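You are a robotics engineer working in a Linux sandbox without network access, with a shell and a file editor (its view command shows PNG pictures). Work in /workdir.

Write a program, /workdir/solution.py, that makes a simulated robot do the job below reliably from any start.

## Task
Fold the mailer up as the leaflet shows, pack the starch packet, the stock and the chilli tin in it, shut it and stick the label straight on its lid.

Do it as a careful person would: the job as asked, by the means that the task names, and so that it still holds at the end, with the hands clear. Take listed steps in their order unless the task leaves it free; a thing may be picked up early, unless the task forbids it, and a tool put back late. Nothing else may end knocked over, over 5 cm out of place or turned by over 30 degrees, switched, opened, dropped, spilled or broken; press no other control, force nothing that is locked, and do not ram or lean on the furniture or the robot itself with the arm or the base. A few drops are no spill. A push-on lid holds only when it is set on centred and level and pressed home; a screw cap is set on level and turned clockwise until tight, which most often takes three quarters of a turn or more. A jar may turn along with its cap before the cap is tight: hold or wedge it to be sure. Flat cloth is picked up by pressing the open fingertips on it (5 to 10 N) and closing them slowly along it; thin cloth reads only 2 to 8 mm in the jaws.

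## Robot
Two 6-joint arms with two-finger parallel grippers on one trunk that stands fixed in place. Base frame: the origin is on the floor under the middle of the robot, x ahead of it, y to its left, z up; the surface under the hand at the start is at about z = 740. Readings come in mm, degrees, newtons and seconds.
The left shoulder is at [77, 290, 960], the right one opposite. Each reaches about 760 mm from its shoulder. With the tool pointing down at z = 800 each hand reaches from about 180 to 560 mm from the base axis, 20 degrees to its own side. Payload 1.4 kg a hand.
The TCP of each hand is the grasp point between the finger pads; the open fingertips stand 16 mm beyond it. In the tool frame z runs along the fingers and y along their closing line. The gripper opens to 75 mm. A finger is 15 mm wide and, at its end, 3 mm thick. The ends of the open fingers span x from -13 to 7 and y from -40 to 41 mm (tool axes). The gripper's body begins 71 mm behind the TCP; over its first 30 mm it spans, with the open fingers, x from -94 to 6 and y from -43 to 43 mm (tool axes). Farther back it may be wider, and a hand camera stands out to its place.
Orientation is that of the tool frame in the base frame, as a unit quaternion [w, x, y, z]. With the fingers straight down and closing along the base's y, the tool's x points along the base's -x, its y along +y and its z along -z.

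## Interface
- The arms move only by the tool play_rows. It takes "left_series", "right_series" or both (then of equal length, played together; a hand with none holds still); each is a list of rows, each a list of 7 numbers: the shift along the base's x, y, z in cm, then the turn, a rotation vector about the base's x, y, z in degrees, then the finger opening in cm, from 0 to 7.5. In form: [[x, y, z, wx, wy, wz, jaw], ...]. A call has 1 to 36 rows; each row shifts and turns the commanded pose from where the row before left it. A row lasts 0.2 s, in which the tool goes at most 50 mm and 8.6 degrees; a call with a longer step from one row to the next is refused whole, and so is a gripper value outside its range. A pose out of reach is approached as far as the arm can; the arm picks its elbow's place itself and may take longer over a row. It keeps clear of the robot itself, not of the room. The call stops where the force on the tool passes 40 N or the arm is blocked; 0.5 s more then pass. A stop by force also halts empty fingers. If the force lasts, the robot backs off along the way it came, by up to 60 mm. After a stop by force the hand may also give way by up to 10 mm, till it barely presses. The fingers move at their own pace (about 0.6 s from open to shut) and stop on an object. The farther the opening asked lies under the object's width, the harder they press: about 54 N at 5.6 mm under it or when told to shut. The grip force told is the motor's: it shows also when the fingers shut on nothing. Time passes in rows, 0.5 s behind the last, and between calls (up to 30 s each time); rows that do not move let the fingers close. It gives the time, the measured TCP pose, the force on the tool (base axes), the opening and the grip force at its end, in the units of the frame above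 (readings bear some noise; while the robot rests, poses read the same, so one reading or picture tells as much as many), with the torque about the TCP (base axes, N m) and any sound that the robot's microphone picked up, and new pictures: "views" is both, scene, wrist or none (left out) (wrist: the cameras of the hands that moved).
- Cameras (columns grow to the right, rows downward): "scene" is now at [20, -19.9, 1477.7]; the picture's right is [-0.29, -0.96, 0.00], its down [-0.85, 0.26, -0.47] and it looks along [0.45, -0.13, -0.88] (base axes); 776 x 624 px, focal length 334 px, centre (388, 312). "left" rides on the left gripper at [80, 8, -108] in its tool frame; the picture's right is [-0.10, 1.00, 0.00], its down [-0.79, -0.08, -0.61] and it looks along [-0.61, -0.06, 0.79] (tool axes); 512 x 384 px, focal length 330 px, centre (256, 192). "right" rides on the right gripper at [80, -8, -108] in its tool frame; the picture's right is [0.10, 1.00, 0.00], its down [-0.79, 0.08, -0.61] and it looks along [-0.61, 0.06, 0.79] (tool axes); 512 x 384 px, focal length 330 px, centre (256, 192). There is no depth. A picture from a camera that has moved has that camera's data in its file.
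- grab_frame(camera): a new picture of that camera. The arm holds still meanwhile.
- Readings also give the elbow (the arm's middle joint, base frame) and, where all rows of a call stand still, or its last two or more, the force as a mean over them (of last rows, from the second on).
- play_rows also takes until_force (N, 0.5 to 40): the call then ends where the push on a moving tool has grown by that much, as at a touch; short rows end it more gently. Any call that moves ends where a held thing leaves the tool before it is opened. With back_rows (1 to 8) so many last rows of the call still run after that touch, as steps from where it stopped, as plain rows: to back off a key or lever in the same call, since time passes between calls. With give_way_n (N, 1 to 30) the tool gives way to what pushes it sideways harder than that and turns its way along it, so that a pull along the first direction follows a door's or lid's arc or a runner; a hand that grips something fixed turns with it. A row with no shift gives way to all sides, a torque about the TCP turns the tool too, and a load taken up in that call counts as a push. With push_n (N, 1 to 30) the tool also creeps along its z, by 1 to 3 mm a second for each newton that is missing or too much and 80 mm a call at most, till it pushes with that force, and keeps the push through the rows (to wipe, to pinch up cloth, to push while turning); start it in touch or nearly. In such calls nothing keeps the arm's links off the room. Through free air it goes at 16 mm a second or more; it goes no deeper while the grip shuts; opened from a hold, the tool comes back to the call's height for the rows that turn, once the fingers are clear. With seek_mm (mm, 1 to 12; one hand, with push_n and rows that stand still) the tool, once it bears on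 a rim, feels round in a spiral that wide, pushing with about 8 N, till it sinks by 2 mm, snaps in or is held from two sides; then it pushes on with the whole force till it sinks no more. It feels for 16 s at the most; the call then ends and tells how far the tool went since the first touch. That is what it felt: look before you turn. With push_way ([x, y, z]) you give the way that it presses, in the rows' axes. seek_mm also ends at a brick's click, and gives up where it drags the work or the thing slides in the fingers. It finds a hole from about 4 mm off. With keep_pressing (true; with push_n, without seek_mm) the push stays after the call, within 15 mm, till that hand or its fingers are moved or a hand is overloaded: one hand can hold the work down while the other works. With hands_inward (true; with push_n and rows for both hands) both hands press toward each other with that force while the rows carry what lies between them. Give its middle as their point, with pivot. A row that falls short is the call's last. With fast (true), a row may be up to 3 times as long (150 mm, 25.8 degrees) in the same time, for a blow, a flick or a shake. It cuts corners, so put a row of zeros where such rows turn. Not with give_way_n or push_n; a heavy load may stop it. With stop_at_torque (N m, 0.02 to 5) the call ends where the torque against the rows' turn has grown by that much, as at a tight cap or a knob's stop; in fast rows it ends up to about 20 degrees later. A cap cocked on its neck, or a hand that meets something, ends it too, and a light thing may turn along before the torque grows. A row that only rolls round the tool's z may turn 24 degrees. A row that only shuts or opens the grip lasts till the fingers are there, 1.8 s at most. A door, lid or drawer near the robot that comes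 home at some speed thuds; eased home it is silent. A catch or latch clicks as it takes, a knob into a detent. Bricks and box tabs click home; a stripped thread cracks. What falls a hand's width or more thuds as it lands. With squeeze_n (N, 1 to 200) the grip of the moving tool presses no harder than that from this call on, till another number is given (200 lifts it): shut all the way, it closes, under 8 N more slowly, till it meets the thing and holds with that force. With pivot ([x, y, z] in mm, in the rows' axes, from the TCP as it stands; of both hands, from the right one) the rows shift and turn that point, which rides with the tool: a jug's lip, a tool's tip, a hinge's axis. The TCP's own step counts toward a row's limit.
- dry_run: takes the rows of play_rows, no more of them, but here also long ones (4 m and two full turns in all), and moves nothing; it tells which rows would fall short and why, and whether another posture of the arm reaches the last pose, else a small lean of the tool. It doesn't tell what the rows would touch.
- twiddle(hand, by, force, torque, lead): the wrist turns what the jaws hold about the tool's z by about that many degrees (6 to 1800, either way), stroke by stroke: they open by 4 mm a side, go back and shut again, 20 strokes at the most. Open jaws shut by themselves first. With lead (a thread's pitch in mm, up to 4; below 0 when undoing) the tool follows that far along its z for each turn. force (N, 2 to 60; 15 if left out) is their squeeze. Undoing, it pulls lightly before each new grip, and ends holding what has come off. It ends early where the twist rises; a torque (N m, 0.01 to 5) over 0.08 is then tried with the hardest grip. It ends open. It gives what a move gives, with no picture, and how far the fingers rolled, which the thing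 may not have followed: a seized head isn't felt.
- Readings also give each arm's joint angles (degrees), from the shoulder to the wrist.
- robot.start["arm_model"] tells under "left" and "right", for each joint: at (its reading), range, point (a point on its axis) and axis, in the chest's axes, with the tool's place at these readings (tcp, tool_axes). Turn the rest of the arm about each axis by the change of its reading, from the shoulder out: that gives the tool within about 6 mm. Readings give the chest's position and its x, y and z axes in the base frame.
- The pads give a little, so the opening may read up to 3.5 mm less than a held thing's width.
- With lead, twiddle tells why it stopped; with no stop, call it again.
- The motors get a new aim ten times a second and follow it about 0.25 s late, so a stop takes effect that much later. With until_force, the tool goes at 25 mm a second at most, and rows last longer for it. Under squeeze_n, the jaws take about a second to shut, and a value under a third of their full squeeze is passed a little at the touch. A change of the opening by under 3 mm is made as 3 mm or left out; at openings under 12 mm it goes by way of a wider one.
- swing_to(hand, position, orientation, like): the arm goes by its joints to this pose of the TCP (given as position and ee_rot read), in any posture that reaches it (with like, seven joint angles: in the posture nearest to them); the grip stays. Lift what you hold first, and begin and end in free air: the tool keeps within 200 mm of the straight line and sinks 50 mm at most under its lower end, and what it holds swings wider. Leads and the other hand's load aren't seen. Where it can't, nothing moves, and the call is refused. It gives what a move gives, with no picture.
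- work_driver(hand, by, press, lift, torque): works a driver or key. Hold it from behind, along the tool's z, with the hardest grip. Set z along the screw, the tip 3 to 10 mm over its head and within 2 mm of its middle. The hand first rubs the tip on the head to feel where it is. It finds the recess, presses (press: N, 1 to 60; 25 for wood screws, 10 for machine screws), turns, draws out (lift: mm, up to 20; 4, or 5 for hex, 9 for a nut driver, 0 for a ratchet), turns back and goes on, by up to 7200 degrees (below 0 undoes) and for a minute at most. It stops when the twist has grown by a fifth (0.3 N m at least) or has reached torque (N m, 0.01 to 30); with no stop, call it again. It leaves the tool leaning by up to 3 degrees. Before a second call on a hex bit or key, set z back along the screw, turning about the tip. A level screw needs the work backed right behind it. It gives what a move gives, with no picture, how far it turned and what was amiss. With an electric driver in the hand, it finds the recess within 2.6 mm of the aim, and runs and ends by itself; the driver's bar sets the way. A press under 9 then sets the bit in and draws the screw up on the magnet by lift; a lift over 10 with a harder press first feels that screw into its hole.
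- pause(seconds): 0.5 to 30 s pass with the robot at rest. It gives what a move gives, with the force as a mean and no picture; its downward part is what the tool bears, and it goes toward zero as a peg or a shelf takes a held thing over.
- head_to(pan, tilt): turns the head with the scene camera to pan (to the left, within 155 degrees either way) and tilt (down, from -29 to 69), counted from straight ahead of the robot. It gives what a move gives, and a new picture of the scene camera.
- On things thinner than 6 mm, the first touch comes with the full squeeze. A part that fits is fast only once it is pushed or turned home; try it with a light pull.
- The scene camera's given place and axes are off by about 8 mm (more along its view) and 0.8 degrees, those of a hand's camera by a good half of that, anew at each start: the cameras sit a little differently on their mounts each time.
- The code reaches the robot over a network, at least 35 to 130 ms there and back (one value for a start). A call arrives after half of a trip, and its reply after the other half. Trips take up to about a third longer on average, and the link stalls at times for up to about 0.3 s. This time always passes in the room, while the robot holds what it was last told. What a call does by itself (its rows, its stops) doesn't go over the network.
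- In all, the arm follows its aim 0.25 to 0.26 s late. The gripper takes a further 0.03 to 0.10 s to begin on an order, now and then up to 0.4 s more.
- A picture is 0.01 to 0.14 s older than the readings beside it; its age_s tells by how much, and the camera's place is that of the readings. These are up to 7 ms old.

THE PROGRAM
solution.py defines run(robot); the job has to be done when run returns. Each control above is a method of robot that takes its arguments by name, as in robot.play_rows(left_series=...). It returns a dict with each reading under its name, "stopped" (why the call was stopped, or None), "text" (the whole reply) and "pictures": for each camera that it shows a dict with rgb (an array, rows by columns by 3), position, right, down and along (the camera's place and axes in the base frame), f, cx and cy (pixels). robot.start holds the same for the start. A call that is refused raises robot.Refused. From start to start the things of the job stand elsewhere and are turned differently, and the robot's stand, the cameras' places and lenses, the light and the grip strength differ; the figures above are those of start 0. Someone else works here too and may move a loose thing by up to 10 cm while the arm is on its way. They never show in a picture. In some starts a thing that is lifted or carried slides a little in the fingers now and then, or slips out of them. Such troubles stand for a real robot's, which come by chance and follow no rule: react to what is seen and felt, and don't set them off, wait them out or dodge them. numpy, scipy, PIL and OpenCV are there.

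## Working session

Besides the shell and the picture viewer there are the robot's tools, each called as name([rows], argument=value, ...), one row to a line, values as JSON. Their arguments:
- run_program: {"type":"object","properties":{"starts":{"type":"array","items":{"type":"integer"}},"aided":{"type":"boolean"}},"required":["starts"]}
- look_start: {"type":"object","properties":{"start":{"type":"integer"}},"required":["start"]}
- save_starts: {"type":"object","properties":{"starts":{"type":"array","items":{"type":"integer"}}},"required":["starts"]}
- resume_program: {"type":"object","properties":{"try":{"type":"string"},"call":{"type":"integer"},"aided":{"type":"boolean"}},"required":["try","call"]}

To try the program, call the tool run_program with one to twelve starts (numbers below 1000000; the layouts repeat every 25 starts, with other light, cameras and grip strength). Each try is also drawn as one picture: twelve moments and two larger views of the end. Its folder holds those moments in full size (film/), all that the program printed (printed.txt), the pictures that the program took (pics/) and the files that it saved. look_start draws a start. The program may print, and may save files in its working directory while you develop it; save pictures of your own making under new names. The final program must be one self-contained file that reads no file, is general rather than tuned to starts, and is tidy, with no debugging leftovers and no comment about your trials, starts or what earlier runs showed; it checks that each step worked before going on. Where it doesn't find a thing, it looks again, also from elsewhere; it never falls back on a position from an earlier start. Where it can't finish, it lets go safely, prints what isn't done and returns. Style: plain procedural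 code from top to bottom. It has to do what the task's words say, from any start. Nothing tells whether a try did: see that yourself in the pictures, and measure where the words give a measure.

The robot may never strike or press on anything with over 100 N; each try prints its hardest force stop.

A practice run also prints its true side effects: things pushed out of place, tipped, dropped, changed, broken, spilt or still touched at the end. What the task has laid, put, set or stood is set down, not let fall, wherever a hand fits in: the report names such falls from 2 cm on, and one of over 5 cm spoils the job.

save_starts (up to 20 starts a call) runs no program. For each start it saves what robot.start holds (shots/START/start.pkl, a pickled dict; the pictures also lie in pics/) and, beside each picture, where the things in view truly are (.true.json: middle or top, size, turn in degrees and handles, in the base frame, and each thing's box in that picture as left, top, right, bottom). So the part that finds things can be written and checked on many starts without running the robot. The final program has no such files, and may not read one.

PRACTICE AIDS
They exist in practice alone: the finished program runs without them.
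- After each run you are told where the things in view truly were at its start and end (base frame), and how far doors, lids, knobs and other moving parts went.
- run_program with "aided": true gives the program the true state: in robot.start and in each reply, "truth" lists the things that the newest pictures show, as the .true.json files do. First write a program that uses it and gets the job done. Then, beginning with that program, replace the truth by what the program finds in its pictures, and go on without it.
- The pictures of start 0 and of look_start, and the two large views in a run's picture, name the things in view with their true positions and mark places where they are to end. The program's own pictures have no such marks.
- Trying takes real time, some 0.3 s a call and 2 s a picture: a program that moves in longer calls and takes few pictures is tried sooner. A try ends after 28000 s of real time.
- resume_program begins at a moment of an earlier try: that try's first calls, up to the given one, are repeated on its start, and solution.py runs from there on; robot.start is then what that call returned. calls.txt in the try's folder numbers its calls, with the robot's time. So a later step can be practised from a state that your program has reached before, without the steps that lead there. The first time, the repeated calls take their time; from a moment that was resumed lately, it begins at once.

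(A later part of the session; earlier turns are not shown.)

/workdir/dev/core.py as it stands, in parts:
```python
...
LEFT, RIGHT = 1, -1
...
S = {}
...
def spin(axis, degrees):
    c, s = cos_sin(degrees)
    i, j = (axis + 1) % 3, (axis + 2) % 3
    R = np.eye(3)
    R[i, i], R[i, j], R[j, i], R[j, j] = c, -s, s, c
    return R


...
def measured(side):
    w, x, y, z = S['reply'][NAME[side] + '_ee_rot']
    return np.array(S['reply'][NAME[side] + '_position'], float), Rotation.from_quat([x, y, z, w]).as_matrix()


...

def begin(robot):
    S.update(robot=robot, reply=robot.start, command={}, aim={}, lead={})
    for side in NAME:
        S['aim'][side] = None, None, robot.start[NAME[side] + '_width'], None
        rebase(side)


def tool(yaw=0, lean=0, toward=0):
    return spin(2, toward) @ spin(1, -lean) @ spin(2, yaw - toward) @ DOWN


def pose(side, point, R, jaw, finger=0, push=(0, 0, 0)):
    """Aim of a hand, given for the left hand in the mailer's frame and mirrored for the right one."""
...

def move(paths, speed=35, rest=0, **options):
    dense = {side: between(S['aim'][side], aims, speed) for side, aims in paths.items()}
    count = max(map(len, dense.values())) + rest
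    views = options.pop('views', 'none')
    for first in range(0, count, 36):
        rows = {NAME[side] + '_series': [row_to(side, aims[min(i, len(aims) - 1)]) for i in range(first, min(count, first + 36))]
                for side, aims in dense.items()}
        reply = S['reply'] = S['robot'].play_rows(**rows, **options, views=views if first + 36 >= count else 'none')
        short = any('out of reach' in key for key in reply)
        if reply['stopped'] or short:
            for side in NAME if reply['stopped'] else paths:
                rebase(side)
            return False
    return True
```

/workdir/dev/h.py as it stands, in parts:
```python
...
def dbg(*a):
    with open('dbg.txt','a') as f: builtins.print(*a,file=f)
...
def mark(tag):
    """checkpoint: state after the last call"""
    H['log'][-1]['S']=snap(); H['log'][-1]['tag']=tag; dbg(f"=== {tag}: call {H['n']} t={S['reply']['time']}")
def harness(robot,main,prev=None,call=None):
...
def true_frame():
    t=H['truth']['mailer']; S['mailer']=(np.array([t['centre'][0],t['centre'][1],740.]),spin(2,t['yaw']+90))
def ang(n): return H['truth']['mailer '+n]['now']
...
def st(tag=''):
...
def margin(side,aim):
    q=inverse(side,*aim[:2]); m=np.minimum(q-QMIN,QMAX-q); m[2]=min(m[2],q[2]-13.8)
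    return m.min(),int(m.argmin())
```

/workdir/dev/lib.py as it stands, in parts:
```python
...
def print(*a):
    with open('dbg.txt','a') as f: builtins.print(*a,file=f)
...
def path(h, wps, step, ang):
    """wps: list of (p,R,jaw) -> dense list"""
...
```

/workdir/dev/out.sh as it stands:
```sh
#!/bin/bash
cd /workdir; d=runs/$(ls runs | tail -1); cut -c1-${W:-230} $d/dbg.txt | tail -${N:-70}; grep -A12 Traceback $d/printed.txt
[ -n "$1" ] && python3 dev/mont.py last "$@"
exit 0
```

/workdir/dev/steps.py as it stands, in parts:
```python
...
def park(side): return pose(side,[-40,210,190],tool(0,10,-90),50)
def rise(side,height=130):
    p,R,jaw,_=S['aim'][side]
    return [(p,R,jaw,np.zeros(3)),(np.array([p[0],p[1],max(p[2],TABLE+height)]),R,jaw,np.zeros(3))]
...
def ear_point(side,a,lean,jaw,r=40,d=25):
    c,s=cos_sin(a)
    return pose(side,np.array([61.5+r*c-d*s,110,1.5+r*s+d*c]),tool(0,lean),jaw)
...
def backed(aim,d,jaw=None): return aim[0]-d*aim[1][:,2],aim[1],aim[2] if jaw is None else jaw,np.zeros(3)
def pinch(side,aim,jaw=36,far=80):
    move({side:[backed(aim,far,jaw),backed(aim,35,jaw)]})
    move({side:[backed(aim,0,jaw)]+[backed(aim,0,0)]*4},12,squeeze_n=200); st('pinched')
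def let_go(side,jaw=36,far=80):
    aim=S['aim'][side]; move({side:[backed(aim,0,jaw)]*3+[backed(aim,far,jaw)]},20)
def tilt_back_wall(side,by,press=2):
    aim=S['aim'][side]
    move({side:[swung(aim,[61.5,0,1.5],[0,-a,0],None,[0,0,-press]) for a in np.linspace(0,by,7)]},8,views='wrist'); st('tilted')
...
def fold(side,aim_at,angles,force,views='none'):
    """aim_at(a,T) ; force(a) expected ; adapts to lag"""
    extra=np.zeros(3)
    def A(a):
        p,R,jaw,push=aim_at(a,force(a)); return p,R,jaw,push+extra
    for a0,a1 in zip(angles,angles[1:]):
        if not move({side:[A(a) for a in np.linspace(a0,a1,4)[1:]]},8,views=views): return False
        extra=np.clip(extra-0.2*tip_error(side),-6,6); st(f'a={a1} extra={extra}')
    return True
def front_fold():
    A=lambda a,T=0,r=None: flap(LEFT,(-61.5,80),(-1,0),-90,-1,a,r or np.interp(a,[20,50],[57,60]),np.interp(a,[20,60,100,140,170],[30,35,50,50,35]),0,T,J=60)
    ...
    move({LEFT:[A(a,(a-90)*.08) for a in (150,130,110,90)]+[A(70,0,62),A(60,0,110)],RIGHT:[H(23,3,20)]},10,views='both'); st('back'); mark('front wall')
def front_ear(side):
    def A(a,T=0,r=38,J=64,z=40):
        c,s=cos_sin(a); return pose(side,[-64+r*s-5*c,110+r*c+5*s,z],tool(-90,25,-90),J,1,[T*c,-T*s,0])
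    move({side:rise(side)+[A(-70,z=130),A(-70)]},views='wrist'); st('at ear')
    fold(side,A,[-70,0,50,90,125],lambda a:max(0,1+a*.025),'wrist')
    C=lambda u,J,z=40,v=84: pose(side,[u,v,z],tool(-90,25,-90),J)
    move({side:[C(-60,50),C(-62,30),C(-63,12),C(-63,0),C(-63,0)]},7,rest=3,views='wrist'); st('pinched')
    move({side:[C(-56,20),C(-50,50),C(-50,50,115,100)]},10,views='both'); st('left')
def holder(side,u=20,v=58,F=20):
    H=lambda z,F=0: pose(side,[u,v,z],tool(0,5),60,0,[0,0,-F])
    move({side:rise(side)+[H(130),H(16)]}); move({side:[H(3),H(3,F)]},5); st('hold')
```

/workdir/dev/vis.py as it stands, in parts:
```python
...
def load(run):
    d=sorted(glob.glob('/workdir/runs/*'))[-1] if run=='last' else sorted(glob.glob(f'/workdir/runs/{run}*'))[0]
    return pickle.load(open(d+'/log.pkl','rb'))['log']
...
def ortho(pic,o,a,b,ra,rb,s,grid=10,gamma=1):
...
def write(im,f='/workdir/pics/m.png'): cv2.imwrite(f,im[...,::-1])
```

View /workdir/pics/m.png

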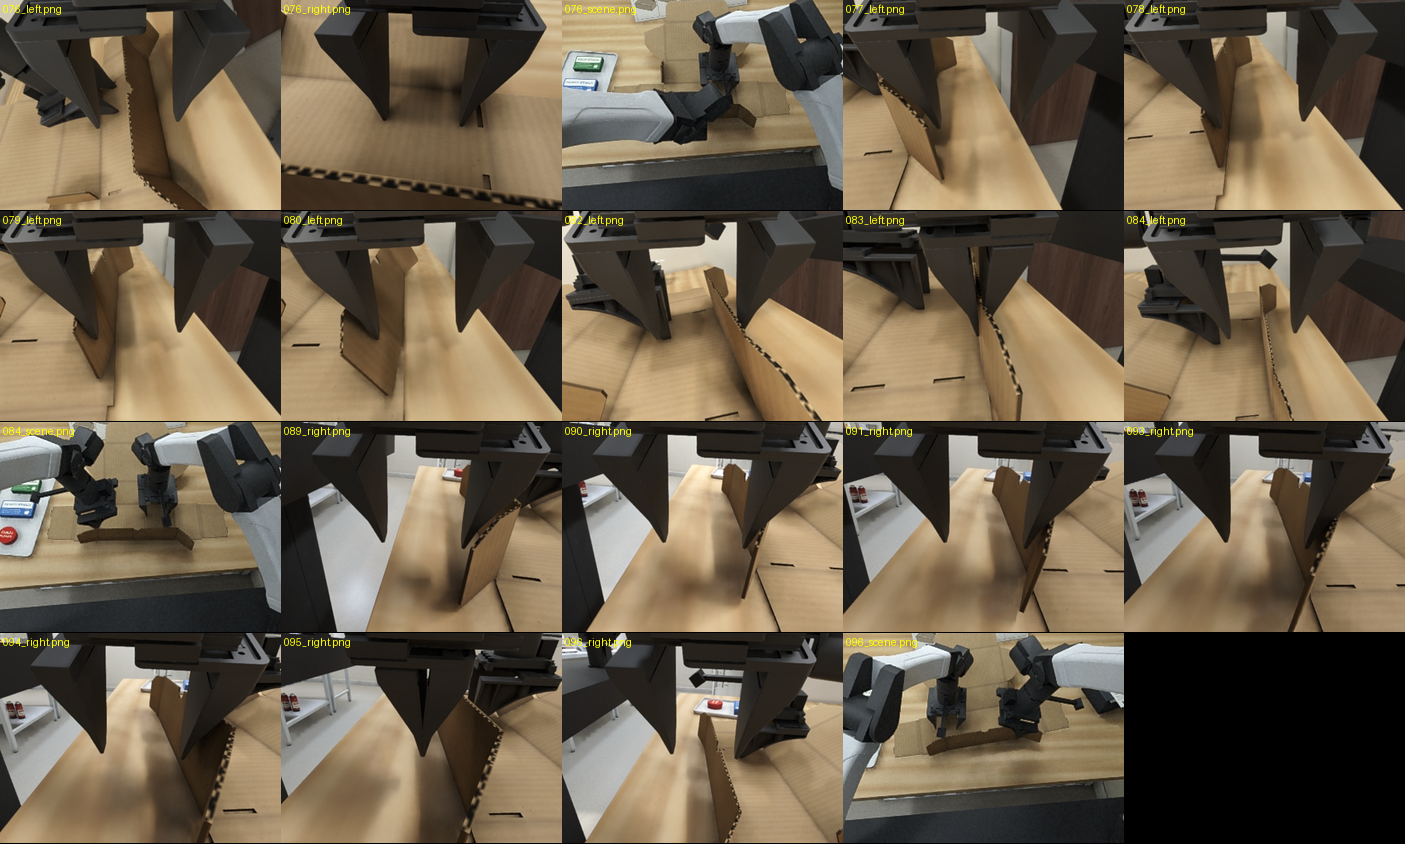

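```bash
cd /workdir
python3 - <<'E'
import sys; sys.path.insert(0,'/workdir/dev')
from vis import *
L=load('020')
for e in L:
    if e['r'].get('pictures'): print(e['n'],list(e['r']['pictures']),e.get('tag'))
L=load('022')
for e in L:
    if e['r'].get('pictures'): print(e['n'],list(e['r']['pictures']),e.get('tag'))
E
ls runs/0{03,04,05,06,07}*/pics | head -60
```

```text
1 ['scene', 'right', 'left'] None
4 ['right', 'left'] aligned
8 ['left'] None
9 ['left'] None
10 ['left'] None
12 ['scene', 'right', 'left'] left ear
16 ['right'] None
17 ['right'] None
18 ['right'] None
20 ['scene', 'right', 'left'] right ear
23 ['left'] None
26 ['right', 'left'] None
28 ['right'] None
29 ['right'] None
31 ['scene', 'right', 'left'] back raised
35 ['left'] None
36 ['left'] None
37 ['left'] None
39 ['scene', 'right', 'left'] front wall
runs/003_start1/pics:
000_left.json
000_left.png
000_right.json
000_right.png
000_scene.json
000_scene.png
025_left.json
025_left.png
026_left.json
026_left.png
027_scene.json
027_scene.png

runs/004_start1/pics:
000_left.json
000_left.png
000_right.json
000_right.png
000_scene.json
000_scene.png
001_left.json
001_left.png
001_right.json
001_right.png
002_left.json
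002_left.png
002_right.json
002_right.png
003_left.json
003_left.png
003_right.json
003_right.png
006_right.json
006_right.png
009_right.json
009_right.png
011_right.json
011_right.png
013_right.json
013_right.png
016_right.json
016_right.png
034_left.json
034_left.png

runs/005_start1/pics:
000_left.json
000_left.png
000_right.json
000_right.png
000_scene.json
000_scene.png
001_left.json
001_left.png
001_right.json
001_right.png
001_scene.json
001_scene.png
003_left.json
```

```bash
cd /workdir; python3 - <<'E'
import sys; sys.path.insert(0,'/workdir/dev')
from vis import *
L=load('020')
e=[e for e in L if e['n']==1][0]
t=[t for t in e['r']['truth'] if t['name']=='mailer'][0]
a=np.radians(t['yaw']+90); U=np.array([np.cos(a),np.sin(a),0]); V=np.array([-np.sin(a),np.cos(a),0])
o=np.array([t['centre'][0],t['centre'][1],743.])
ims=[ortho(e['r']['pictures'][k],o,V,U,r,(-150,335),1.6,20) for k,r in (('left',(-30,280)),('right',(-280,30)))]
write(np.hstack(ims))
E
```

```text
(no output)
```

View /workdir/pics/m.png

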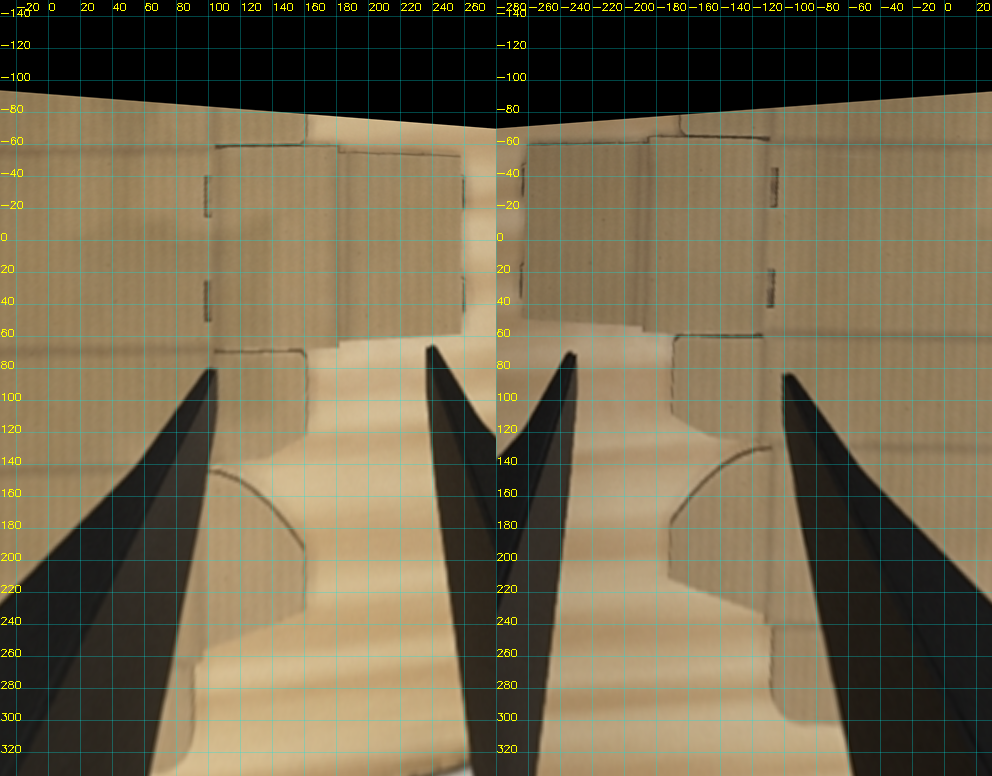

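```bash
cd /workdir
python3 - <<'E'
s=open('/workdir/dev/steps.py').read()
a=s.index('def front_ear(side):'); b=s.index('def holder')
s=s[:a]+s[b:]+'''def ear_grip(side,wall,e,jaw=0,d=41,h=41,lean=25):
    W=spin(1,wall-90); E=spin(2,-e)
    return pose(side,[-61.5,110,1.5]+W@E@[0,d,h],W@E@tool(-90,lean,-90),jaw)
def front_ear(side,wall,e0):
    pinch(side,ear_grip(side,wall,e0),44,70)
    move({side:[ear_grip(side,82,e) for e in np.linspace(e0,90,7)]},10,views='wrist'); st('90')
    move({side:[ear_grip(side,84,e) for e in (110,130,145)]},8,views='wrist'); st('145')
    move({side:[ear_grip(side,84,e) for e in (155,163)]},8,views='wrist'); st('163')
    move({side:[ear_grip(side,84,e) for e in (140,120,100,84)]},12)
    let_go(side,36,70); move({side:rise(side)},views='both'); st('let go')
'''
s=s.replace("def holder(side,u=20,v=58,F=20):","def holder(side,u=10,v=150,F=20):").replace("H=lambda z,F=0: pose(side,[u,v,z],tool(0,5),60,0,[0,0,-F])\n    move({side:rise","H=lambda z,F=0: pose(side,[u,v,z],tool(-90,0),60,0,[0,0,-F])\n    move({side:rise")
open('/workdir/dev/steps.py','w').write(s)
E
python3 - <<'E'
import sys; sys.path.insert(0,'/workdir/dev')
from steps import *
for cx,cy in ((420,-27),(380,0),(380,-60),(420,60)):
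    S['mailer']=np.array([cx,cy,740.]),np.eye(3)
    print(cx,cy,[[ (round(m[0]),m[1]) for m in (margin(s,ear_grip(s,84,e)) for e in (-42,0,90,145,163))] for s in NAME])
E
cat > solution.py <<'E'
import sys; sys.path.insert(0,'/workdir/dev')
from steps import *
def run(robot): harness(robot,main,'028',52)
def main():
    true_frame(); holder(LEFT,0,160); move({RIGHT:rise(RIGHT,150)}); front_ear(RIGHT,93,-42); mark('right ear')
    true_frame(); holder(RIGHT,0,160); move({LEFT:rise(LEFT)}); front_ear(LEFT,ang('front wall'),ang('left front ear')); mark('left ear')
E
```

```text
420 -27 [[(34, 2), (46, 2), (-32, 5), (-51, 5), (-37, 5)], [(28, 2), (42, 2), (-38, 5), (-45, 5), (-31, 5)]]
380 0 [[(23, 2), (35, 2), (-32, 5), (-52, 5), (-38, 5)], [(23, 2), (35, 2), (-32, 5), (-52, 5), (-38, 5)]]
380 -60 [[(32, 2), (41, 2), (-25, 5), (-58, 5), (-44, 5)], [(17, 2), (32, 2), (-40, 5), (-45, 5), (-31, 5)]]
420 60 [[(25, 2), (40, 5), (-43, 5), (-41, 5), (-27, 5)], [(39, 2), (50, 2), (-28, 5), (-54, 5), (-40, 5)]]
```

```bash
cd /workdir; python3 - <<'E'
s=open('/workdir/dev/steps.py').read()
a=s.index('def ear_grip(')
s=s[:a]+'''def ear_grip(side,wall,e,jaw=0,d=38,h=40,lean=8,off=0,up=0):
    W=spin(1,wall-90); E=spin(2,-e)
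    return pose(side,[-61.5,110,1.5]+W@E@[off,d,h+up],W@E@tool(90,lean,-90),jaw)
def front_ear(side,wall,e0):
    e1=e0
    while margin(side,ear_grip(side,wall,e1))[0]<4: e1+=2
    off=-38*np.sin(np.radians(e1-e0)); dbg('e1',e1,off)
    G=lambda *a,**k: ear_grip(side,*a,**k)
    move({side:rise(side,140)+[G(wall,max(e1,60),66,off=off,up=100),G(wall,e1,66,off=off,up=60),G(wall,e1,66,off=off,up=35)]})
    move({side:[G(wall,e1,66,off=off)]},12,views='wrist'); st('around')
    move({side:[G(wall,e1,40,off=off),G(86,e1,20,off=off/2),G(84,e1,0)]+[G(84,e1,0)]*3},12,squeeze_n=200,views='wrist'); st('pinched')
    move({side:[G(82,e) for e in np.linspace(e1,90,7)]},10,views='wrist'); st('90')
    move({side:[G(84,e) for e in (110,130,145)]},8,views='wrist'); st('145')
    move({side:[G(84,e) for e in (155,168)]},8,views='wrist'); st('168')
    move({side:[G(84,e) for e in (140,120,100,84)]},12)
    let_go(side,36,70); move({side:rise(side)},views='both'); st('let go')
'''
open('/workdir/dev/steps.py','w').write(s)
E
python3 - <<'E'
import sys; sys.path.insert(0,'/workdir/dev')
from steps import *
for cx,cy in ((420,-27),(380,0),(380,-60),(420,60)):
    S['mailer']=np.array([cx,cy,740.]),np.eye(3)
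    print(cx,cy,[[ (round(m[0]),m[1]) for m in (margin(s,ear_grip(s,84,e)) for e in (-20,0,20,90,145,168))] for s in NAME])
E
```

```text
420 -27 [[(-18, 5), (7, 5), (28, 5), (34, 3), (30, 3), (34, 3)], [(-6, 5), (17, 5), (37, 5), (37, 3), (36, 3), (41, 3)]]
380 0 [[(-16, 5), (9, 5), (30, 5), (41, 3), (38, 3), (41, 3)], [(-16, 5), (9, 5), (30, 5), (41, 3), (38, 3), (41, 3)]]
380 -60 [[(-28, 5), (-3, 5), (20, 5), (36, 3), (30, 3), (33, 3)], [(0, 5), (23, 5), (42, 2), (44, 3), (44, 3), (48, 3)]]
420 60 [[(1, 5), (24, 5), (43, 5), (39, 3), (40, 3), (45, 3)], [(-23, 5), (1, 5), (23, 5), (30, 3), (24, 3), (28, 3)]]
```

resume_program(try="028_start2", call=52, aided=true)

```text
start 2: the program ran to its end; ended at 201 s after 24 calls; force stops 0; side effects: kit box right front ear is still touched; picture: runs/030_start2/film.png
truly, at the start (base frame, mm): mailer middle [405.0, -50.0, 741.0], turned -97.0 degrees; starch packet middle [488.0, 336.0, 754.0], turned -97.0 degrees; mailer inside top [409.0, -51.0, 743.0], turned -97.0 degrees; stock middle [575.0, 320.0, 754.0], turned -97.0 degrees; chilli tin middle [398.0, 352.0, 754.0], turned -100.0 degrees; label middle [483.0, -454.0, 815.0], turned -75.0 degrees; mailer front wall middle [308.0, -38.0, 741.0], turned to 0.0 degrees (shut 90.0, open 0.0); mailer right front ear middle [292.0, -174.0, 741.0], turned to -0.0 degrees (shut 90.0, open 0.0); mailer left inner wall middle [434.0, 177.0, 741.0], turned to 0.0 degrees (shut 90.0, open 0.0); mailer left front ear middle [327.0, 99.0, 741.0], turned to -0.0 degrees (shut 90.0, open 0.0); mailer left wall top middle [429.0, 138.0, 741.0], turned to 0.0 degrees (shut 90.0, open 0.0); mailer left outer wall middle [424.0, 99.0, 741.0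], turned to 0.0 degrees (shut 90.0, open 0.0); mailer right outer wall middle [386.0, -199.0, 741.0], turned to 0.0 degrees (shut 90.0, open 0.0); white goods tray middle [485.0, 337.0, 747.0], turned -100.0 degrees; mailer right wall top middle [381.0, -239.0, 741.0], turned to 0.0 degrees (shut 90.0, open 0.0); mailer back wall middle [502.0, -63.0, 741.0], turned to -0.0 degrees (shut 90.0, open 0.0)
truly, at the end (base frame, mm): mailer middle [413.0, -20.0, 742.0], turned -93.0 degrees; starch packet middle [488.0, 336.0, 754.0], turned -97.0 degrees; mailer inside top [417.0, -21.0, 743.0], turned -93.0 degrees; stock middle [575.0, 320.0, 754.0], turned -97.0 degrees; chilli tin middle [398.0, 352.0, 754.0], turned -100.0 degrees; mailer right outer wall middle [405.0, -170.0, 742.0], turned to 1.0 degrees (shut 90.0, open 0.0); mailer right wall top middle [403.0, -210.0, 743.0], turned to 0.0 degrees (shut 90.0, open 0.0); mailer right inner wall middle [401.0, -249.0, 744.0], turned to -0.0 degrees (shut 90.0, open 0.0); mailer right front ear middle [372.0, -124.0, 778.0], turned to 99.5 degrees (shut 90.0, open 0.0); mailer right back ear middle [485.0, -137.0, 783.0], turned to 85.2 degrees (shut 90.0, open 0.0); mailer left front ear middle [383.0, 95.0, 778.0], turned to 82.8 degrees (shut 90.0, open 0.0); mailer left back ear middle [497.0, 85.0, 783.0], turned to 90.4 degrees (shut 90.0, open 0.0); mailer left outer wall middle [421.0, 129.0, 742.0], turned to 0.0 degrees (shut 90.0, open 0.0); mailer left wall top middle [423.0, 169.0, 742.0], turned to 0.9 degrees (shut 90.0, open 0.0); mailer front wall middle [350.0, -17.0, 778.0], turned to 87.7 degrees (shut 90.0, open 0.0); mailer left inner wall middle [425.0, 208.0, 742.0], turned to -0.2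 degrees (shut 90.0, open 0.0)
truly, parts that move: mailer front wall turns from 90 (shut) to 0 (open) degrees: 0 at the start, 0 to 93.6 on the way, 87.7 at the end; mailer right front ear turns from 90 (shut) to 0 (open) degrees: -0 at the start, -42.1 to 154.8 on the way, 99.5 at the end; mailer left inner wall turns from 90 (shut) to 0 (open) degrees: 0 at the start, -0.2 to 0 on the way, -0.2 at the end; mailer left front ear turns from 90 (shut) to 0 (open) degrees: -0 at the start, -42.1 to 159.3 on the way, 82.8 at the end; mailer left wall top turns from 90 (shut) to 0 (open) degrees: 0 at the start, 0 to 1 on the way, 0.9 at the end; mailer left outer wall turns from 90 (shut) to 0 (open) degrees: 0 at the start, -0.1 to 0.6 on the way, 0 at the end; mailer right outer wall turns from 90 (shut) to 0 (open) degrees: 0 at the start, 0 to 1.7 on the way, 1 at the end; mailer right wall top turns from 90 (shut) to 0 (open) degrees: 0 at the start, 0 to 0 on the way, 0 at the end
```

```bash
cd /workdir; dev/out.sh _ -c 5 -s 0.55
```

```text
#54 hold L[ -4 157 -1]e[-4 -3 -4]F[ 0 -1 23]w61 R[ 19 -60 1]e[-2 -1 -2]F[ 1 1 22]w60 M[419 -26 741]-93,0 BW=30 FW=92 LBE=106 LFE=-42 L=-1 RBE=86? RFE=-42 RLW=-1?
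e1 -8 -21.249330331888384
#57 around L[ -4 158 -1]e[-4 -2 -4]F[-2 -1 23]w61 R[ -89 -146 43]e[-3 -1 0]F[ 0 -2 1]w66 M[419 -26 742]-93,0 BW=30 FW=92 LBE=107 LFE=-42 L=-1? RBE=86? RFE=-42 RLW=-1?
#58 pinched L[ -3 159 -1]e[-3 -1 -4]F[-3 -1 22]w61 R[ -80 -151 38]e[-9 -4 -3]F[-1 0 0]w2 M[414 -24 742]-95,0 BW=28 FW=85 LBE=107 LFE=-42 L=-1? RBE=85 RFE=-4 RLW=-1?
#59 90 L[ -3 159 -1]e[-3 -1 -4]F[-3 -3 21]w61 R[ -31 -105 46]e[-2 5 0]F[-2 0 0]w2 M[414 -24 742]-95,0 BW=28 FW=82 LBE=107 LFE=-42 L=-1? RBE=85? RFE=92 RLW=-1?
#60 145 L[ -3 158 -1]e[-3 -2 -4]F[-2 -2 22]w61 R[-47 -70 44]e[-3 9 1]F[3 6 0]w2 M[415 -24 741]-95,0 BW=28 FW=83 LBE=107 LFE=-42 LWT=1 L=-1? RBE=85 RFE=146 RLW=-1?
   #61 >> right hand out of reach, approached as far as the arm can row 4 (row 4: the arm would meet the other arm; short by 3.0 mm and 4.0 degrees)
   #61 >> the right forearm leant on something, up to 8 N 
#61 168 L[ -3 158 -1]e[-3 -2 -4]F[-1 -2 23]w61 R[-52 -65 43]e[0 0 0]F[2 6 0]w2 M[416 -25 741]-94,0 BW=28 FW=85 LBE=106 LFE=-42 LWT=1? L=-1? RBE=85 RFE=155 RLW=-1?
   #62 >> the right forearm leant on something, up to 4 N 
#64 let go L[ -3 158 -1]e[-3 -2 -4]F[-2 -2 22]w61 R[ -28 -123 118]e[-2 -8 3]F[ 1 0 -1]w36 M[416 -25 741]-94,0 BW=28 FW=87 LBE=106 LFE=-42 LWT=1 L=-1? RBE=85 RFE=82 RLW=-1
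=== right ear: call 64 t=164.8
#66 hold L[ -3 157 -1]e[-3 -2 -4]F[-3 -2 22]w61 R[ -1 -165 11]e[-1 -5 8]F[ 3 -4 28]w60 M[416 -25 741]-94,0 BW=28 FW=92 LBE=106 LFE=-42 LWT=1 L=-1? RBE=85 RFE=89 RLW=-1
e1 -8.0 -21.249330331888384
#69 around L[-87 146 43]e[-1 1 0]F[0 0 1]w67 R[ -1 -165 11]e[-1 -5 8]F[ 4 -4 29]w60 M[416 -24 742]-94,0 BW=28? FW=92 LBE=91 LFE=-42 RBE=85 RFE=89 RLW=-1?
#70 pinched L[-83 157 37]e[-12 10 -3]F[-1 2 4]w2 R[ -8 -167 9]e[-8 -7 6]F[ 2 -5 30]w61 M[410 -20 742]-91,0 BW=28? FW=87 LBE=90 LFE=-4 RBE=85 RFE=96 RLW=-1
#71 90 L[-24 107 43]e[ 5 -3 -4]F[-4 3 -1]w2 R[ -12 -167 8]e[-12 -7 5]F[ 2 -5 29]w61 M[412 -21 742]-92,0 BW=29 FW=84 LBE=90 LFE=92 RBE=85 RFE=96 RLW=-1
#72 145 L[-39 64 41]e[ 5 -15 -2]F[ 2 -2 0]w2 R[ -11 -166 8]e[-11 -6 5]F[ 2 -6 29]w61 M[415 -22 743]-94,1 BW=29 FW=86 LBE=90 LFE=145 RBE=85 RFE=99 RLW=-1 ROW=2
   #73 >> left hand out of reach, approached as far as the arm can row 4 (row 4: the arm would meet the other arm; short by 3.0 mm and 4.0 degrees)
#73 168 L[-51 58 40]e[0 0 0]F[ 3 -1 0]w2 R[ -12 -166 8]e[-12 -6 5]F[ 2 -6 30]w61 M[415 -23 743]-94,1 BW=29 FW=85 LBE=90 LFE=159 RBE=85 RFE=99 RLW=-1 ROW=2
   #75 >> left hand out of reach, approached as far as the arm can row 1 (row 1: the arm can't take that pose from this posture; short by 0.0 mm and 3.0 degrees)
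#76 let go L[-29 126 125]e[-11 12 11]F[ 0 0 -1]w36 R[ -9 -163 8]e[-9 -3 5]F[ 2 -4 30]w61 M[413 -20 742]-93,0 BW=29? FW=88 LBE=90 LFE=83 RBE=85 RFE=100 RLW=-1? ROW=1
=== left ear: call 76 t=201.2
/workdir/runs/030_start2 17
```

```bash
cd /workdir
cat >> dev/steps.py <<'E'
def side_holder(side,F=20):
    H=lambda z,F=0: pose(side,[5,165,z],tool(0,5),50,0,[0,0,-F])
    move({side:rise(side)+[H(130),H(16)]}); move({side:[H(3),H(3,F)]},5); st('hold')
def side_lift(side):
    P=lambda v,z,lean,N=0,T=0: pose(side,[0,v,z],tool(0,lean,-90),50,1,[0,-N,T])
    move({side:rise(side)+[P(276,110,15),P(276,14,15)]})
    move({side:[P(276,1.5,15,0,-3),P(262,1.5,15,0,-3),P(262,1.5,15,5,-2),P(262,1.5,15,5,1),P(260,20,15,4,1),P(252,42,25,3,1),P(238,62,40,2,1)]},4,views='wrist'); st('lifted')
    move({side:[P(205,85,50,1,1),P(170,105,50,2,1),P(130,116,50,2,0)]},8,views='both'); st('over')
    move({side:[P(170,105,50),P(215,90,50),P(275,95,50),P(275,170,30)]},14,views='both'); st('back')
def hold_back_wall():
    a=ang('back wall')
    pinch(LEFT,ear_point(LEFT,a,0,0)); tilt_back_wall(LEFT,52-a)
    move({RIGHT:rise(RIGHT,150)})
    pinch(RIGHT,ear_point(RIGHT,52,6,0)); let_go(LEFT); move({LEFT:rise(LEFT,170)+[park(LEFT)]})
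    tilt_back_wall(RIGHT,41)
    p,R,jaw,_=S['aim'][RIGHT]; move({RIGHT:[(p,R,jaw,np.array([0,0,-15.]))]},5,views='both'); st('held')
def fork(side,v,z,lean,J,push=(0,0,0),u=-12,fwd=22):
    return pose(side,[u,v,z],spin(0,-lean)@tool(0,fwd),J,1,push)
def side_roll(side):
    F=lambda *a: fork(side,*a)
    move({side:[F(270,150,40,0),F(262,50,55,0)]},views='wrist'); st('beside')
    move({side:[F(200,35,55,0),F(170,36,55,0,[0,-1,0]),F(145,52,55,0,[0,-2,0]),F(118,60,55,0,[0,-3,0])]},8,views='both'); st('upright')
    move({side:[F(123,60,55,20,[0,-3,0]),F(120,60,55,42,[0,-3,0]),F(116,60,55,64,[0,-3,0])]},3,rest=2,views='both'); st('forked')
    move({side:[F(116,60,28,62,[0,-2,-2]),F(116,58,0,56,[0,-1,-3])]},8,views='both'); st('over')
    move({side:[F(116,48,0,48,[0,-1,-3]),F(116,38,0,34,[0,-1,-3]),F(116,32,0,22,[0,-1,-3])]},4,views='both'); st('down')
    move({side:[F(116,30,0,12,[0,-1,-4]),F(112,30,0,0,[0,0,-4])]},2,rest=3,views='both'); st('shut')
E
cat > solution.py <<'E'
import sys; sys.path.insert(0,'/workdir/dev')
from steps import *
def run(robot): harness(robot,main,'030',76)
def main():
    true_frame(); holder2(); side_lift(LEFT); mark('side lifted')
    true_frame(); hold_back_wall(); mark('held')
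    true_frame(); side_roll(LEFT); mark('rolled')
def holder2():
    H=lambda z,F=0: pose(LEFT,[0,30,z],tool(0,5),50,0,[0,0,-F])
    move({LEFT:[H(150),H(16)]}); move({LEFT:[H(3),H(3,10)]},5)
    side_holder(RIGHT); move({LEFT:rise(LEFT,150)})
E
```

```text
(no output)
```

resume_program(try="030_start2", call=76, aided=true)

```text
start 2: the program ran to its end; ended at 277 s after 25 calls; force stops 0; side effects: kit box left front ear is still touched; kit box right back ear is still touched; picture: runs/031_start2/film.png
truly, at the start (base frame, mm): mailer middle [405.0, -50.0, 741.0], turned -97.0 degrees; starch packet middle [488.0, 336.0, 754.0], turned -97.0 degrees; mailer inside top [409.0, -51.0, 743.0], turned -97.0 degrees; stock middle [575.0, 320.0, 754.0], turned -97.0 degrees; chilli tin middle [398.0, 352.0, 754.0], turned -100.0 degrees; label middle [483.0, -454.0, 815.0], turned -75.0 degrees; mailer front wall middle [308.0, -38.0, 741.0], turned to 0.0 degrees (shut 90.0, open 0.0); mailer right front ear middle [292.0, -174.0, 741.0], turned to -0.0 degrees (shut 90.0, open 0.0); mailer left inner wall middle [434.0, 177.0, 741.0], turned to 0.0 degrees (shut 90.0, open 0.0); mailer left front ear middle [327.0, 99.0, 741.0], turned to -0.0 degrees (shut 90.0, open 0.0); mailer left wall top middle [429.0, 138.0, 741.0], turned to 0.0 degrees (shut 90.0, open 0.0); mailer left outer wall middle [424.0, 99.0, 741.0], turned to 0.0 degrees (shut 90.0, open 0.0); mailer right outer wall middle [386.0, -199.0, 741.0], turned to 0.0 degrees (shut 90.0, open 0.0); white goods tray middle [485.0, 337.0, 747.0], turned -100.0 degrees; mailer right wall top middle [381.0, -239.0, 741.0], turned to 0.0 degrees (shut 90.0, open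 0.0); mailer back wall middle [502.0, -63.0, 741.0], turned to -0.0 degrees (shut 90.0, open 0.0)
truly, at the end (base frame, mm): mailer middle [407.0, -23.0, 741.0], turned -90.0 degrees; starch packet middle [477.0, 331.0, 754.0], turned -90.0 degrees; mailer inside top [411.0, -23.0, 743.0], turned -90.0 degrees; stock middle [566.0, 326.0, 754.0], turned -90.0 degrees; chilli tin middle [386.0, 336.0, 754.0], turned -93.0 degrees; mailer left front ear middle [369.0, 88.0, 779.0], turned to 87.4 degrees (shut 90.0, open 0.0); mailer right front ear middle [370.0, -137.0, 779.0], turned to 81.9 degrees (shut 90.0, open 0.0); mailer left back ear middle [440.0, 89.0, 776.0], turned to 86.1 degrees (shut 90.0, open 0.0); mailer right outer wall middle [408.0, -173.0, 742.0], turned to 0.0 degrees (shut 90.0, open 0.0); mailer left outer wall middle [406.0, 127.0, 742.0], turned to 0.3 degrees (shut 90.0, open 0.0); mailer right lid wing middle [469.0, -152.0, 875.0], turned to -0.9 degrees (shut 90.0, open 0.0); mailer left wall top middle [406.0, 167.0, 742.0], turned to 0.6 degrees (shut 90.0, open 0.0); mailer right wall top middle [408.0, -213.0, 742.0], turned to 0.4 degrees (shut 90.0, open 0.0); mailer front wall middle [342.0, -23.0, 778.0], turned to 84.9 degrees (shut 90.0, open 0.0); mailer back wall middle [468.0, -23.0, 778.0], turned to 90.4 degrees (shut 90.0, open 0.0); mailer left lid wing middle [468.0, 107.0, 875.0], turned to 0.1 degrees (shut 90.0, open 0.0)
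truly, parts that move: mailer front wall turns from 90 (shut) to 0 (open) degrees: 0 at the start, 0 to 93.6 on the way, 84.9 at the end; mailer right front ear turns from 90 (shut) to 0 (open) degrees: -0 at the start, -42.1 to 154.8 on the way, 81.9 at the end; mailer left inner wall turns from 90 (shut) to 0 (open) degrees: 0 at the start, -0.2 to 0 on the way, -0.2 at the end; mailer left front ear turns from 90 (shut) to 0 (open) degrees: -0 at the start, -42.1 to 159.3 on the way, 87.4 at the end; mailer left wall top turns from 90 (shut) to 0 (open) degrees: 0 at the start, -0.1 to 1 on the way, 0.6 at the end; mailer left outer wall turns from 90 (shut) to 0 (open) degrees: 0 at the start, -0.1 to 0.6 on the way, 0.3 at the end; mailer right outer wall turns from 90 (shut) to 0 (open) degrees: 0 at the start, 0 to 1.7 on the way, 0 at the end; mailer right wall top turns from 90 (shut) to 0 (open) degrees: 0 at the start, 0 to 0.4 on the way, 0.4 at the end
```

```bash
cd /workdir; dev/out.sh _ -c 6 -s 0.5
```

```text
#80 hold L[-17 46 5]e[-17 16 2]F[ 2 -2 10]w50 R[ 9 -173 2]e[ 4 -8 -1]F[ 1 0 20]w49 M[413 -20 741]-93,0 BW=24 FW=87 LBE=90 LFE=83 RBE=85 RFE=82 RLW=-1?
#83 lifted L[-12 225 96]e[-12 6 18]F[-2 -1 0]w50 R[ 9 -173 2]e[ 4 -8 -1]F[ 1 -1 22]w49 M[413 -20 741]-93,0 BW=24? FW=87? LBE=90 LFE=83 RBE=84 RFE=82
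#84 over L[-15 121 149]e[-15 7 14]F[4 0 0]w50 R[ 9 -173 2]e[ 4 -8 -1]F[ 1 -1 22]w49 M[413 -20 741]-93,0 BW=24? FW=87? LBE=90 LFE=83 RBE=84 RFE=82
#85 back L[-12 267 195]e[-12 13 13]F[4 2 0]w50 R[ 9 -173 2]e[ 4 -8 -1]F[ 2 0 21]w49 M[413 -20 741]-93,0 BW=24 FW=87 LBE=90? LFE=83? RBE=84 RFE=82
=== side lifted: call 85 t=234.3
#87 pinched L[ 76 110 54]e[-12 0 13]F[ 0 -2 2]w2 R[ 9 -172 2]e[ 4 -7 -1]F[ 2 -1 21]w49 M[412 -19 741]-93,0 BW=23 FW=87? LBE=89 LFE=83 RBE=84 RFE=82
#88 tilted L[ 51 110 57]e[-15 0 8]F[ 3 -4 0]w2 R[ 9 -172 2]e[ 4 -7 -1]F[ 3 -1 21]w49 M[412 -19 741]-93,0 BW=49 FW=87? LBE=88 LFE=83 RBE=85 RFE=82
#91 pinched L[ 50 110 57]e[-16 0 8]F[ 2 -4 0]w2 R[ 67 -109 52]e[0 1 3]F[1 1 1]w2 M[414 -20 741]-92,0 BW=49 FW=87? LBE=88 LFE=83 RBE=89 RFE=82
#94 tilted L[-53 226 202]e[-13 16 12]F[-3 0 0]w51 R[ 36 -109 44]e[2 1 4]F[2 0 2]w2 M[407 -28 744]-87,1 BW=90 FW=87 LBE=86? LFE=83? RBE=95 RFE=82
#95 held L[-53 226 202]e[-13 16 12]F[-3 0 -1]w51 R[ 28 -113 37]e[-6 -3 -3]F[-3 -2 14]w2 M[404 -27 741]-88,0 BW=90 FW=87 LBE=86? LFE=83? RBE=95? RFE=82
=== held: call 95 t=258.3
#96 beside L[-26 276 64]e[-14 14 14]F[-1 -1 1]w0 R[ 28 -108 37]e[-6 -2 -3]F[-3 -1 14]w2 M[404 -27 741]-88,0 BW=90 FW=87 LBE=86? LFE=83? RBE=94 RFE=82
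#97 upright L[-26 126 77]e[-14 8 17]F[-1 1 -3]w0 R[ 28 -108 37]e[-6 -2 -3]F[-2 0 13]w2 M[404 -27 741]-88,0 BW=90 FW=87? LBE=86 LFE=83 RBE=94 RFE=82
#98 forked L[-25 104 103]e[-13 7 17]F[ 0 0 -1]w63 R[ 28 -108 37]e[-6 -2 -3]F[-2 -2 12]w2 M[404 -27 741]-88,0 BW=90 FW=87 LBE=86 LFE=83 RBE=94 RFE=82
#99 over L[-30 103 62]e[-18 15 4]F[-3 3 1]w58 R[ 28 -108 37]e[-6 -2 -3]F[-2 0 14]w2 M[404 -27 741]-88,0 BW=90 FW=87 LBE=86 LFE=83 RBE=94? RFE=82
#100 down L[-30 119 38]e[-18 14 6]F[-1 -1 1]w22 R[ 28 -108 37]e[-6 -2 -3]F[-2 -1 13]w2 M[404 -27 741]-88,0 BW=90 FW=87? LBE=86 LFE=81 RBE=94? RFE=82
#101 shut L[-24 113 37]e[-12 1 7]F[ 2 -5 0]w3 R[ 28 -107 37]e[-6 -1 -3]F[-3 0 13]w2 M[407 -23 741]-90,0 BW=90 FW=85 LBE=86 LFE=87 RBE=94? RFE=82
=== rolled: call 101 t=276.8
/workdir/runs/031_start2 22
```

```bash
cd /workdir
python3 - <<'E'
s=open('/workdir/dev/core.py').read()
s=s.replace('''def begin(robot):''','''def trim(side):
    (p, R), aim, command = measured(side), S['aim'][side], S['command'][side]
    S['command'][side] = command[0] + p - aim[0], R @ aim[1].T @ command[1]


def begin(robot):''')
s=s.replace('''def move(paths, speed=35, rest=0, **options):''','''def move(paths, speed=35, rest=0, free=False, **options):''')
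s=s.replace('''            return False
    return True''','''            return False
    for side in paths if free else ():
        trim(side)
    return True''')
open('/workdir/dev/core.py','w').write(s)
s=open('/workdir/dev/steps.py').read()
s=s.replace("move({side:[backed(aim,far,jaw),backed(aim,35,jaw)]})","move({side:[backed(aim,far,jaw),backed(aim,45,jaw)]},free=True)")
s=s.replace("move({side:rise(side)+[H(130),H(16)]}); move({side:[H(3),H(3,F)]},5); st('hold')\ndef side_lift","move({side:rise(side)+[H(130),H(30)]},free=True); move({side:[H(3),H(3,F)]},5); st('hold')\ndef side_lift")
s=s.replace("move({side:rise(side)+[P(276,110,15),P(276,14,15)]})\n    move({side:[P(276,1.5,15,0,-3)","move({side:rise(side)+[P(271,110,15),P(271,40,15)]},free=True)\n    move({side:[P(271,1.5,15,0,-3)")
s=s.replace("move({side:[F(270,150,40,0),F(262,50,55,0)]},views='wrist')","move({side:[F(270,150,40,0),F(262,50,55,0)]},free=True,views='wrist')")
open('/workdir/dev/steps.py','w').write(s)
s=open('/workdir/solution.py').read()
s=s.replace("move({LEFT:[H(150),H(16)]});","move({LEFT:[H(150),H(40)]},free=True);")
open('/workdir/solution.py','w').write(s)
E
```

```text
(no output)
```

resume_program(try="030_start2", call=76, aided=true)

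```text
start 2: the program ran to its end; ended at 279 s after 26 calls; force stops 0; side effects: kit box left front ear is still touched; kit box right back ear is still touched; picture: runs/032_start2/film.png
truly, at the start (base frame, mm): mailer middle [405.0, -50.0, 741.0], turned -97.0 degrees; starch packet middle [488.0, 336.0, 754.0], turned -97.0 degrees; mailer inside top [409.0, -51.0, 743.0], turned -97.0 degrees; stock middle [575.0, 320.0, 754.0], turned -97.0 degrees; chilli tin middle [398.0, 352.0, 754.0], turned -100.0 degrees; label middle [483.0, -454.0, 815.0], turned -75.0 degrees; mailer front wall middle [308.0, -38.0, 741.0], turned to 0.0 degrees (shut 90.0, open 0.0); mailer right front ear middle [292.0, -174.0, 741.0], turned to -0.0 degrees (shut 90.0, open 0.0); mailer left inner wall middle [434.0, 177.0, 741.0], turned to 0.0 degrees (shut 90.0, open 0.0); mailer left front ear middle [327.0, 99.0, 741.0], turned to -0.0 degrees (shut 90.0, open 0.0); mailer left wall top middle [429.0, 138.0, 741.0], turned to 0.0 degrees (shut 90.0, open 0.0); mailer left outer wall middle [424.0, 99.0, 741.0], turned to 0.0 degrees (shut 90.0, open 0.0); mailer right outer wall middle [386.0, -199.0, 741.0], turned to 0.0 degrees (shut 90.0, open 0.0); white goods tray middle [485.0, 337.0, 747.0], turned -100.0 degrees; mailer right wall top middle [381.0, -239.0, 741.0], turned to 0.0 degrees (shut 90.0, open 0.0); mailer back wall middle [502.0, -63.0, 741.0], turned to -0.0 degrees (shut 90.0, open 0.0)
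truly, at the end (base frame, mm): mailer middle [402.0, -14.0, 741.0], turned -91.0 degrees; starch packet middle [488.0, 336.0, 754.0], turned -97.0 degrees; mailer inside top [406.0, -14.0, 743.0], turned -91.0 degrees; stock middle [575.0, 320.0, 754.0], turned -97.0 degrees; chilli tin middle [398.0, 352.0, 754.0], turned -100.0 degrees; mailer left front ear middle [369.0, 96.0, 778.0], turned to 89.7 degrees (shut 90.0, open 0.0); mailer left outer wall middle [405.0, 136.0, 742.0], turned to -0.0 degrees (shut 90.0, open 0.0); mailer left back ear middle [451.0, 94.0, 784.0], turned to 90.6 degrees (shut 90.0, open 0.0); mailer right front ear middle [364.0, -127.0, 778.0], turned to 82.1 degrees (shut 90.0, open 0.0); mailer right outer wall middle [399.0, -164.0, 742.0], turned to 0.3 degrees (shut 90.0, open 0.0); mailer left wall top middle [406.0, 175.0, 743.0], turned to 24.6 degrees (shut 90.0, open 0.0); mailer right lid wing middle [507.0, -146.0, 866.0], turned to -0.9 degrees (shut 90.0, open 0.0); mailer right wall top middle [398.0, -204.0, 742.0], turned to -0.1 degrees (shut 90.0, open 0.0); mailer front wall middle [339.0, -13.0, 778.0], turned to 87.7 degrees (shut 90.0, open 0.0); mailer back wall middle [476.0, -16.0, 776.0], turned to 70.4 degrees (shut 90.0, open 0.0); mailer left inner wall middle [406.0, 211.0, 760.0], turned to 1.3 degrees (shut 90.0, open 0.0)
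truly, parts that move: mailer front wall turns from 90 (shut) to 0 (open) degrees: 0 at the start, 0 to 88 on the way, 87.7 at the end; mailer right front ear turns from 90 (shut) to 0 (open) degrees: -0 at the start, -0 to 99.5 on the way, 82.1 at the end; mailer left inner wall turns from 90 (shut) to 0 (open) degrees: 0 at the start, -0.2 to 12.9 on the way, 1.3 at the end; mailer left front ear turns from 90 (shut) to 0 (open) degrees: -0 at the start, -0 to 91.3 on the way, 89.7 at the end; mailer left wall top turns from 90 (shut) to 0 (open) degrees: 0 at the start, 0 to 24.8 on the way, 24.6 at the end; mailer left outer wall turns from 90 (shut) to 0 (open) degrees: 0 at the start, -0.3 to 12.3 on the way, -0 at the end; mailer right outer wall turns from 90 (shut) to 0 (open) degrees: 0 at the start, 0 to 1 on the way, 0.3 at the end; mailer right wall top turns from 90 (shut) to 0 (open) degrees: 0 at the start, -0.1 to 0 on the way, -0.1 at the end
```

```bash
cd /workdir; dev/out.sh left -c 6 -s 0.5
```

```text
#80 hold L[ 0 29 4]e[ 0 -1 1]F[ 0 0 12]w50 R[ 5 -166 0]e[ 0 -1 -3]F[-1 -1 23]w49 M[413 -20 741]-93,0 BW=28 FW=87 LBE=90 LFE=83 RBE=85 RFE=82 RLW=-1?
#84 lifted L[ -2 224 81]e[-2 5 3]F[-4 3 0]w50 R[ 5 -166 0]e[ 0 -1 -3]F[ 0 1 23]w49 M[413 -20 741]-93,0 BW=28? FW=87? LBE=90 LFE=83 LIW=13 LOW=12 LWT=14 RBE=85 RFE=82 RLW=-1?
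#85 over L[ -1 107 137]e[-1 -7 2]F[ 2 0 -1]w50 R[ 5 -166 0]e[ 0 -1 -3]F[ 0 0 23]w49 M[413 -20 742]-93,0 BW=28? FW=87? LBE=90 LFE=83 LWT=25 RBE=85 RFE=82 RLW=-1?
#86 back L[ 1 253 183]e[1 0 0]F[-2 0 -1]w50 R[ 5 -166 0]e[ 0 -1 -3]F[ 1 -1 23]w49 M[413 -20 742]-93,0 BW=28 FW=87 LBE=90? LFE=83 LWT=25 RBE=85 RFE=82
=== side lifted: call 86 t=237.0
   #87 >> left hand out of reach, approached as far as the arm can row 6 (row 6: joint 4 at its end (1 is at the shoulder); short by 8.0 mm and 1.0 degrees)
#88 pinched L[ 76 107 33]e[-10 -3 -9]F[-6 2 1]w2 R[ 5 -166 0]e[ 0 -1 -3]F[ 1 0 23]w49 M[413 -20 742]-93,0 BW=28 FW=87? LBE=92 LFE=83 LWT=25 RBE=85 RFE=82
#89 tilted L[ 67 106 36]e[ 0 -4 -12]F[ 5 -1 -1]w2 R[ 5 -166 0]e[ 0 -1 -3]F[-2 -1 24]w49 M[405 -21 743]-90,1 BW=28 FW=87? LBE=89 LFE=83 LWT=25 RBE=86 RFE=82 ROW=1
#92 pinched L[ 56 110 33]e[-11 0 -16]F[ 2 -1 -1]w2 R[ 67 -105 48]e[1 5 0]F[0 0 2]w2 M[389 -13 744]-92,2 BW=28 FW=87? LBE=92 LFE=83 LWT=25 RBE=89 RFE=82
#95 tilted L[-48 214 182]e[-8 4 -8]F[-3 0 -2]w50 R[ 41 -101 53]e[ 7 9 13]F[-2 0 8]w2 M[398 -15 741]-90,0 BW=69 FW=87 LBE=91? LFE=83? LWT=25? RBE=92 RFE=82
#96 held L[-48 214 182]e[-8 4 -8]F[-3 -1 0]w50 R[ 37 -102 49]e[3 8 9]F[-3 0 19]w2 M[398 -15 742]-90,0 BW=70 FW=87 LBE=91? LFE=83 LWT=25? RBE=92? RFE=82
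=== held: call 96 t=260.1
#97 beside L[-22 263 42]e[-10 1 -8]F[1 0 1]w0 R[ 47 -109 49]e[4 8 9]F[-5 0 20]w2 M[398 -15 742]-90,0 BW=70 FW=87? LBE=91? LFE=83? LWT=25 RBE=92 RFE=82
#98 upright L[-15 114 62]e[-3 -4 2]F[ 2 0 -1]w0 R[ 48 -110 49]e[4 7 9]F[-3 1 19]w2 M[401 -14 742]-91,0 BW=70 FW=87? LBE=91 LFE=89 LIW=1 LWT=25 RBE=91 RFE=82
#99 forked L[-12 92 90]e[ 0 -5 4]F[ 0 0 -2]w64 R[ 48 -110 49]e[4 7 9]F[-4 0 19]w2 M[401 -14 742]-91,0 BW=70 FW=87 LBE=91 LFE=91 LIW=1 LWT=25 RBE=91 RFE=82
#100 over L[-16 89 51]e[-4 1 -7]F[-1 2 0]w55 R[ 48 -110 49]e[4 7 9]F[-4 0 18]w2 M[401 -14 742]-91,0 BW=70 FW=87 LBE=91 LFE=83 LIW=1 LWT=25 RBE=91? RFE=82
#101 down L[-17 105 25]e[-5 0 -7]F[ 0 -1 1]w22 R[ 48 -110 49]e[4 7 9]F[-4 0 18]w2 M[401 -14 742]-91,0 BW=70 FW=88 LBE=91 LFE=83 LIW=1 LWT=25 RBE=91? RFE=82
#102 shut L[-20 108 21]e[-8 -4 -9]F[ 1 -2 0]w2 R[ 48 -110 49]e[5 7 9]F[-2 0 18]w2 M[402 -14 741]-91,0 BW=70 FW=88 LBE=91 LFE=90 LIW=1 LWT=25 RBE=91? RFE=82
=== rolled: call 102 t=279.0
/workdir/runs/032_start2 11
```

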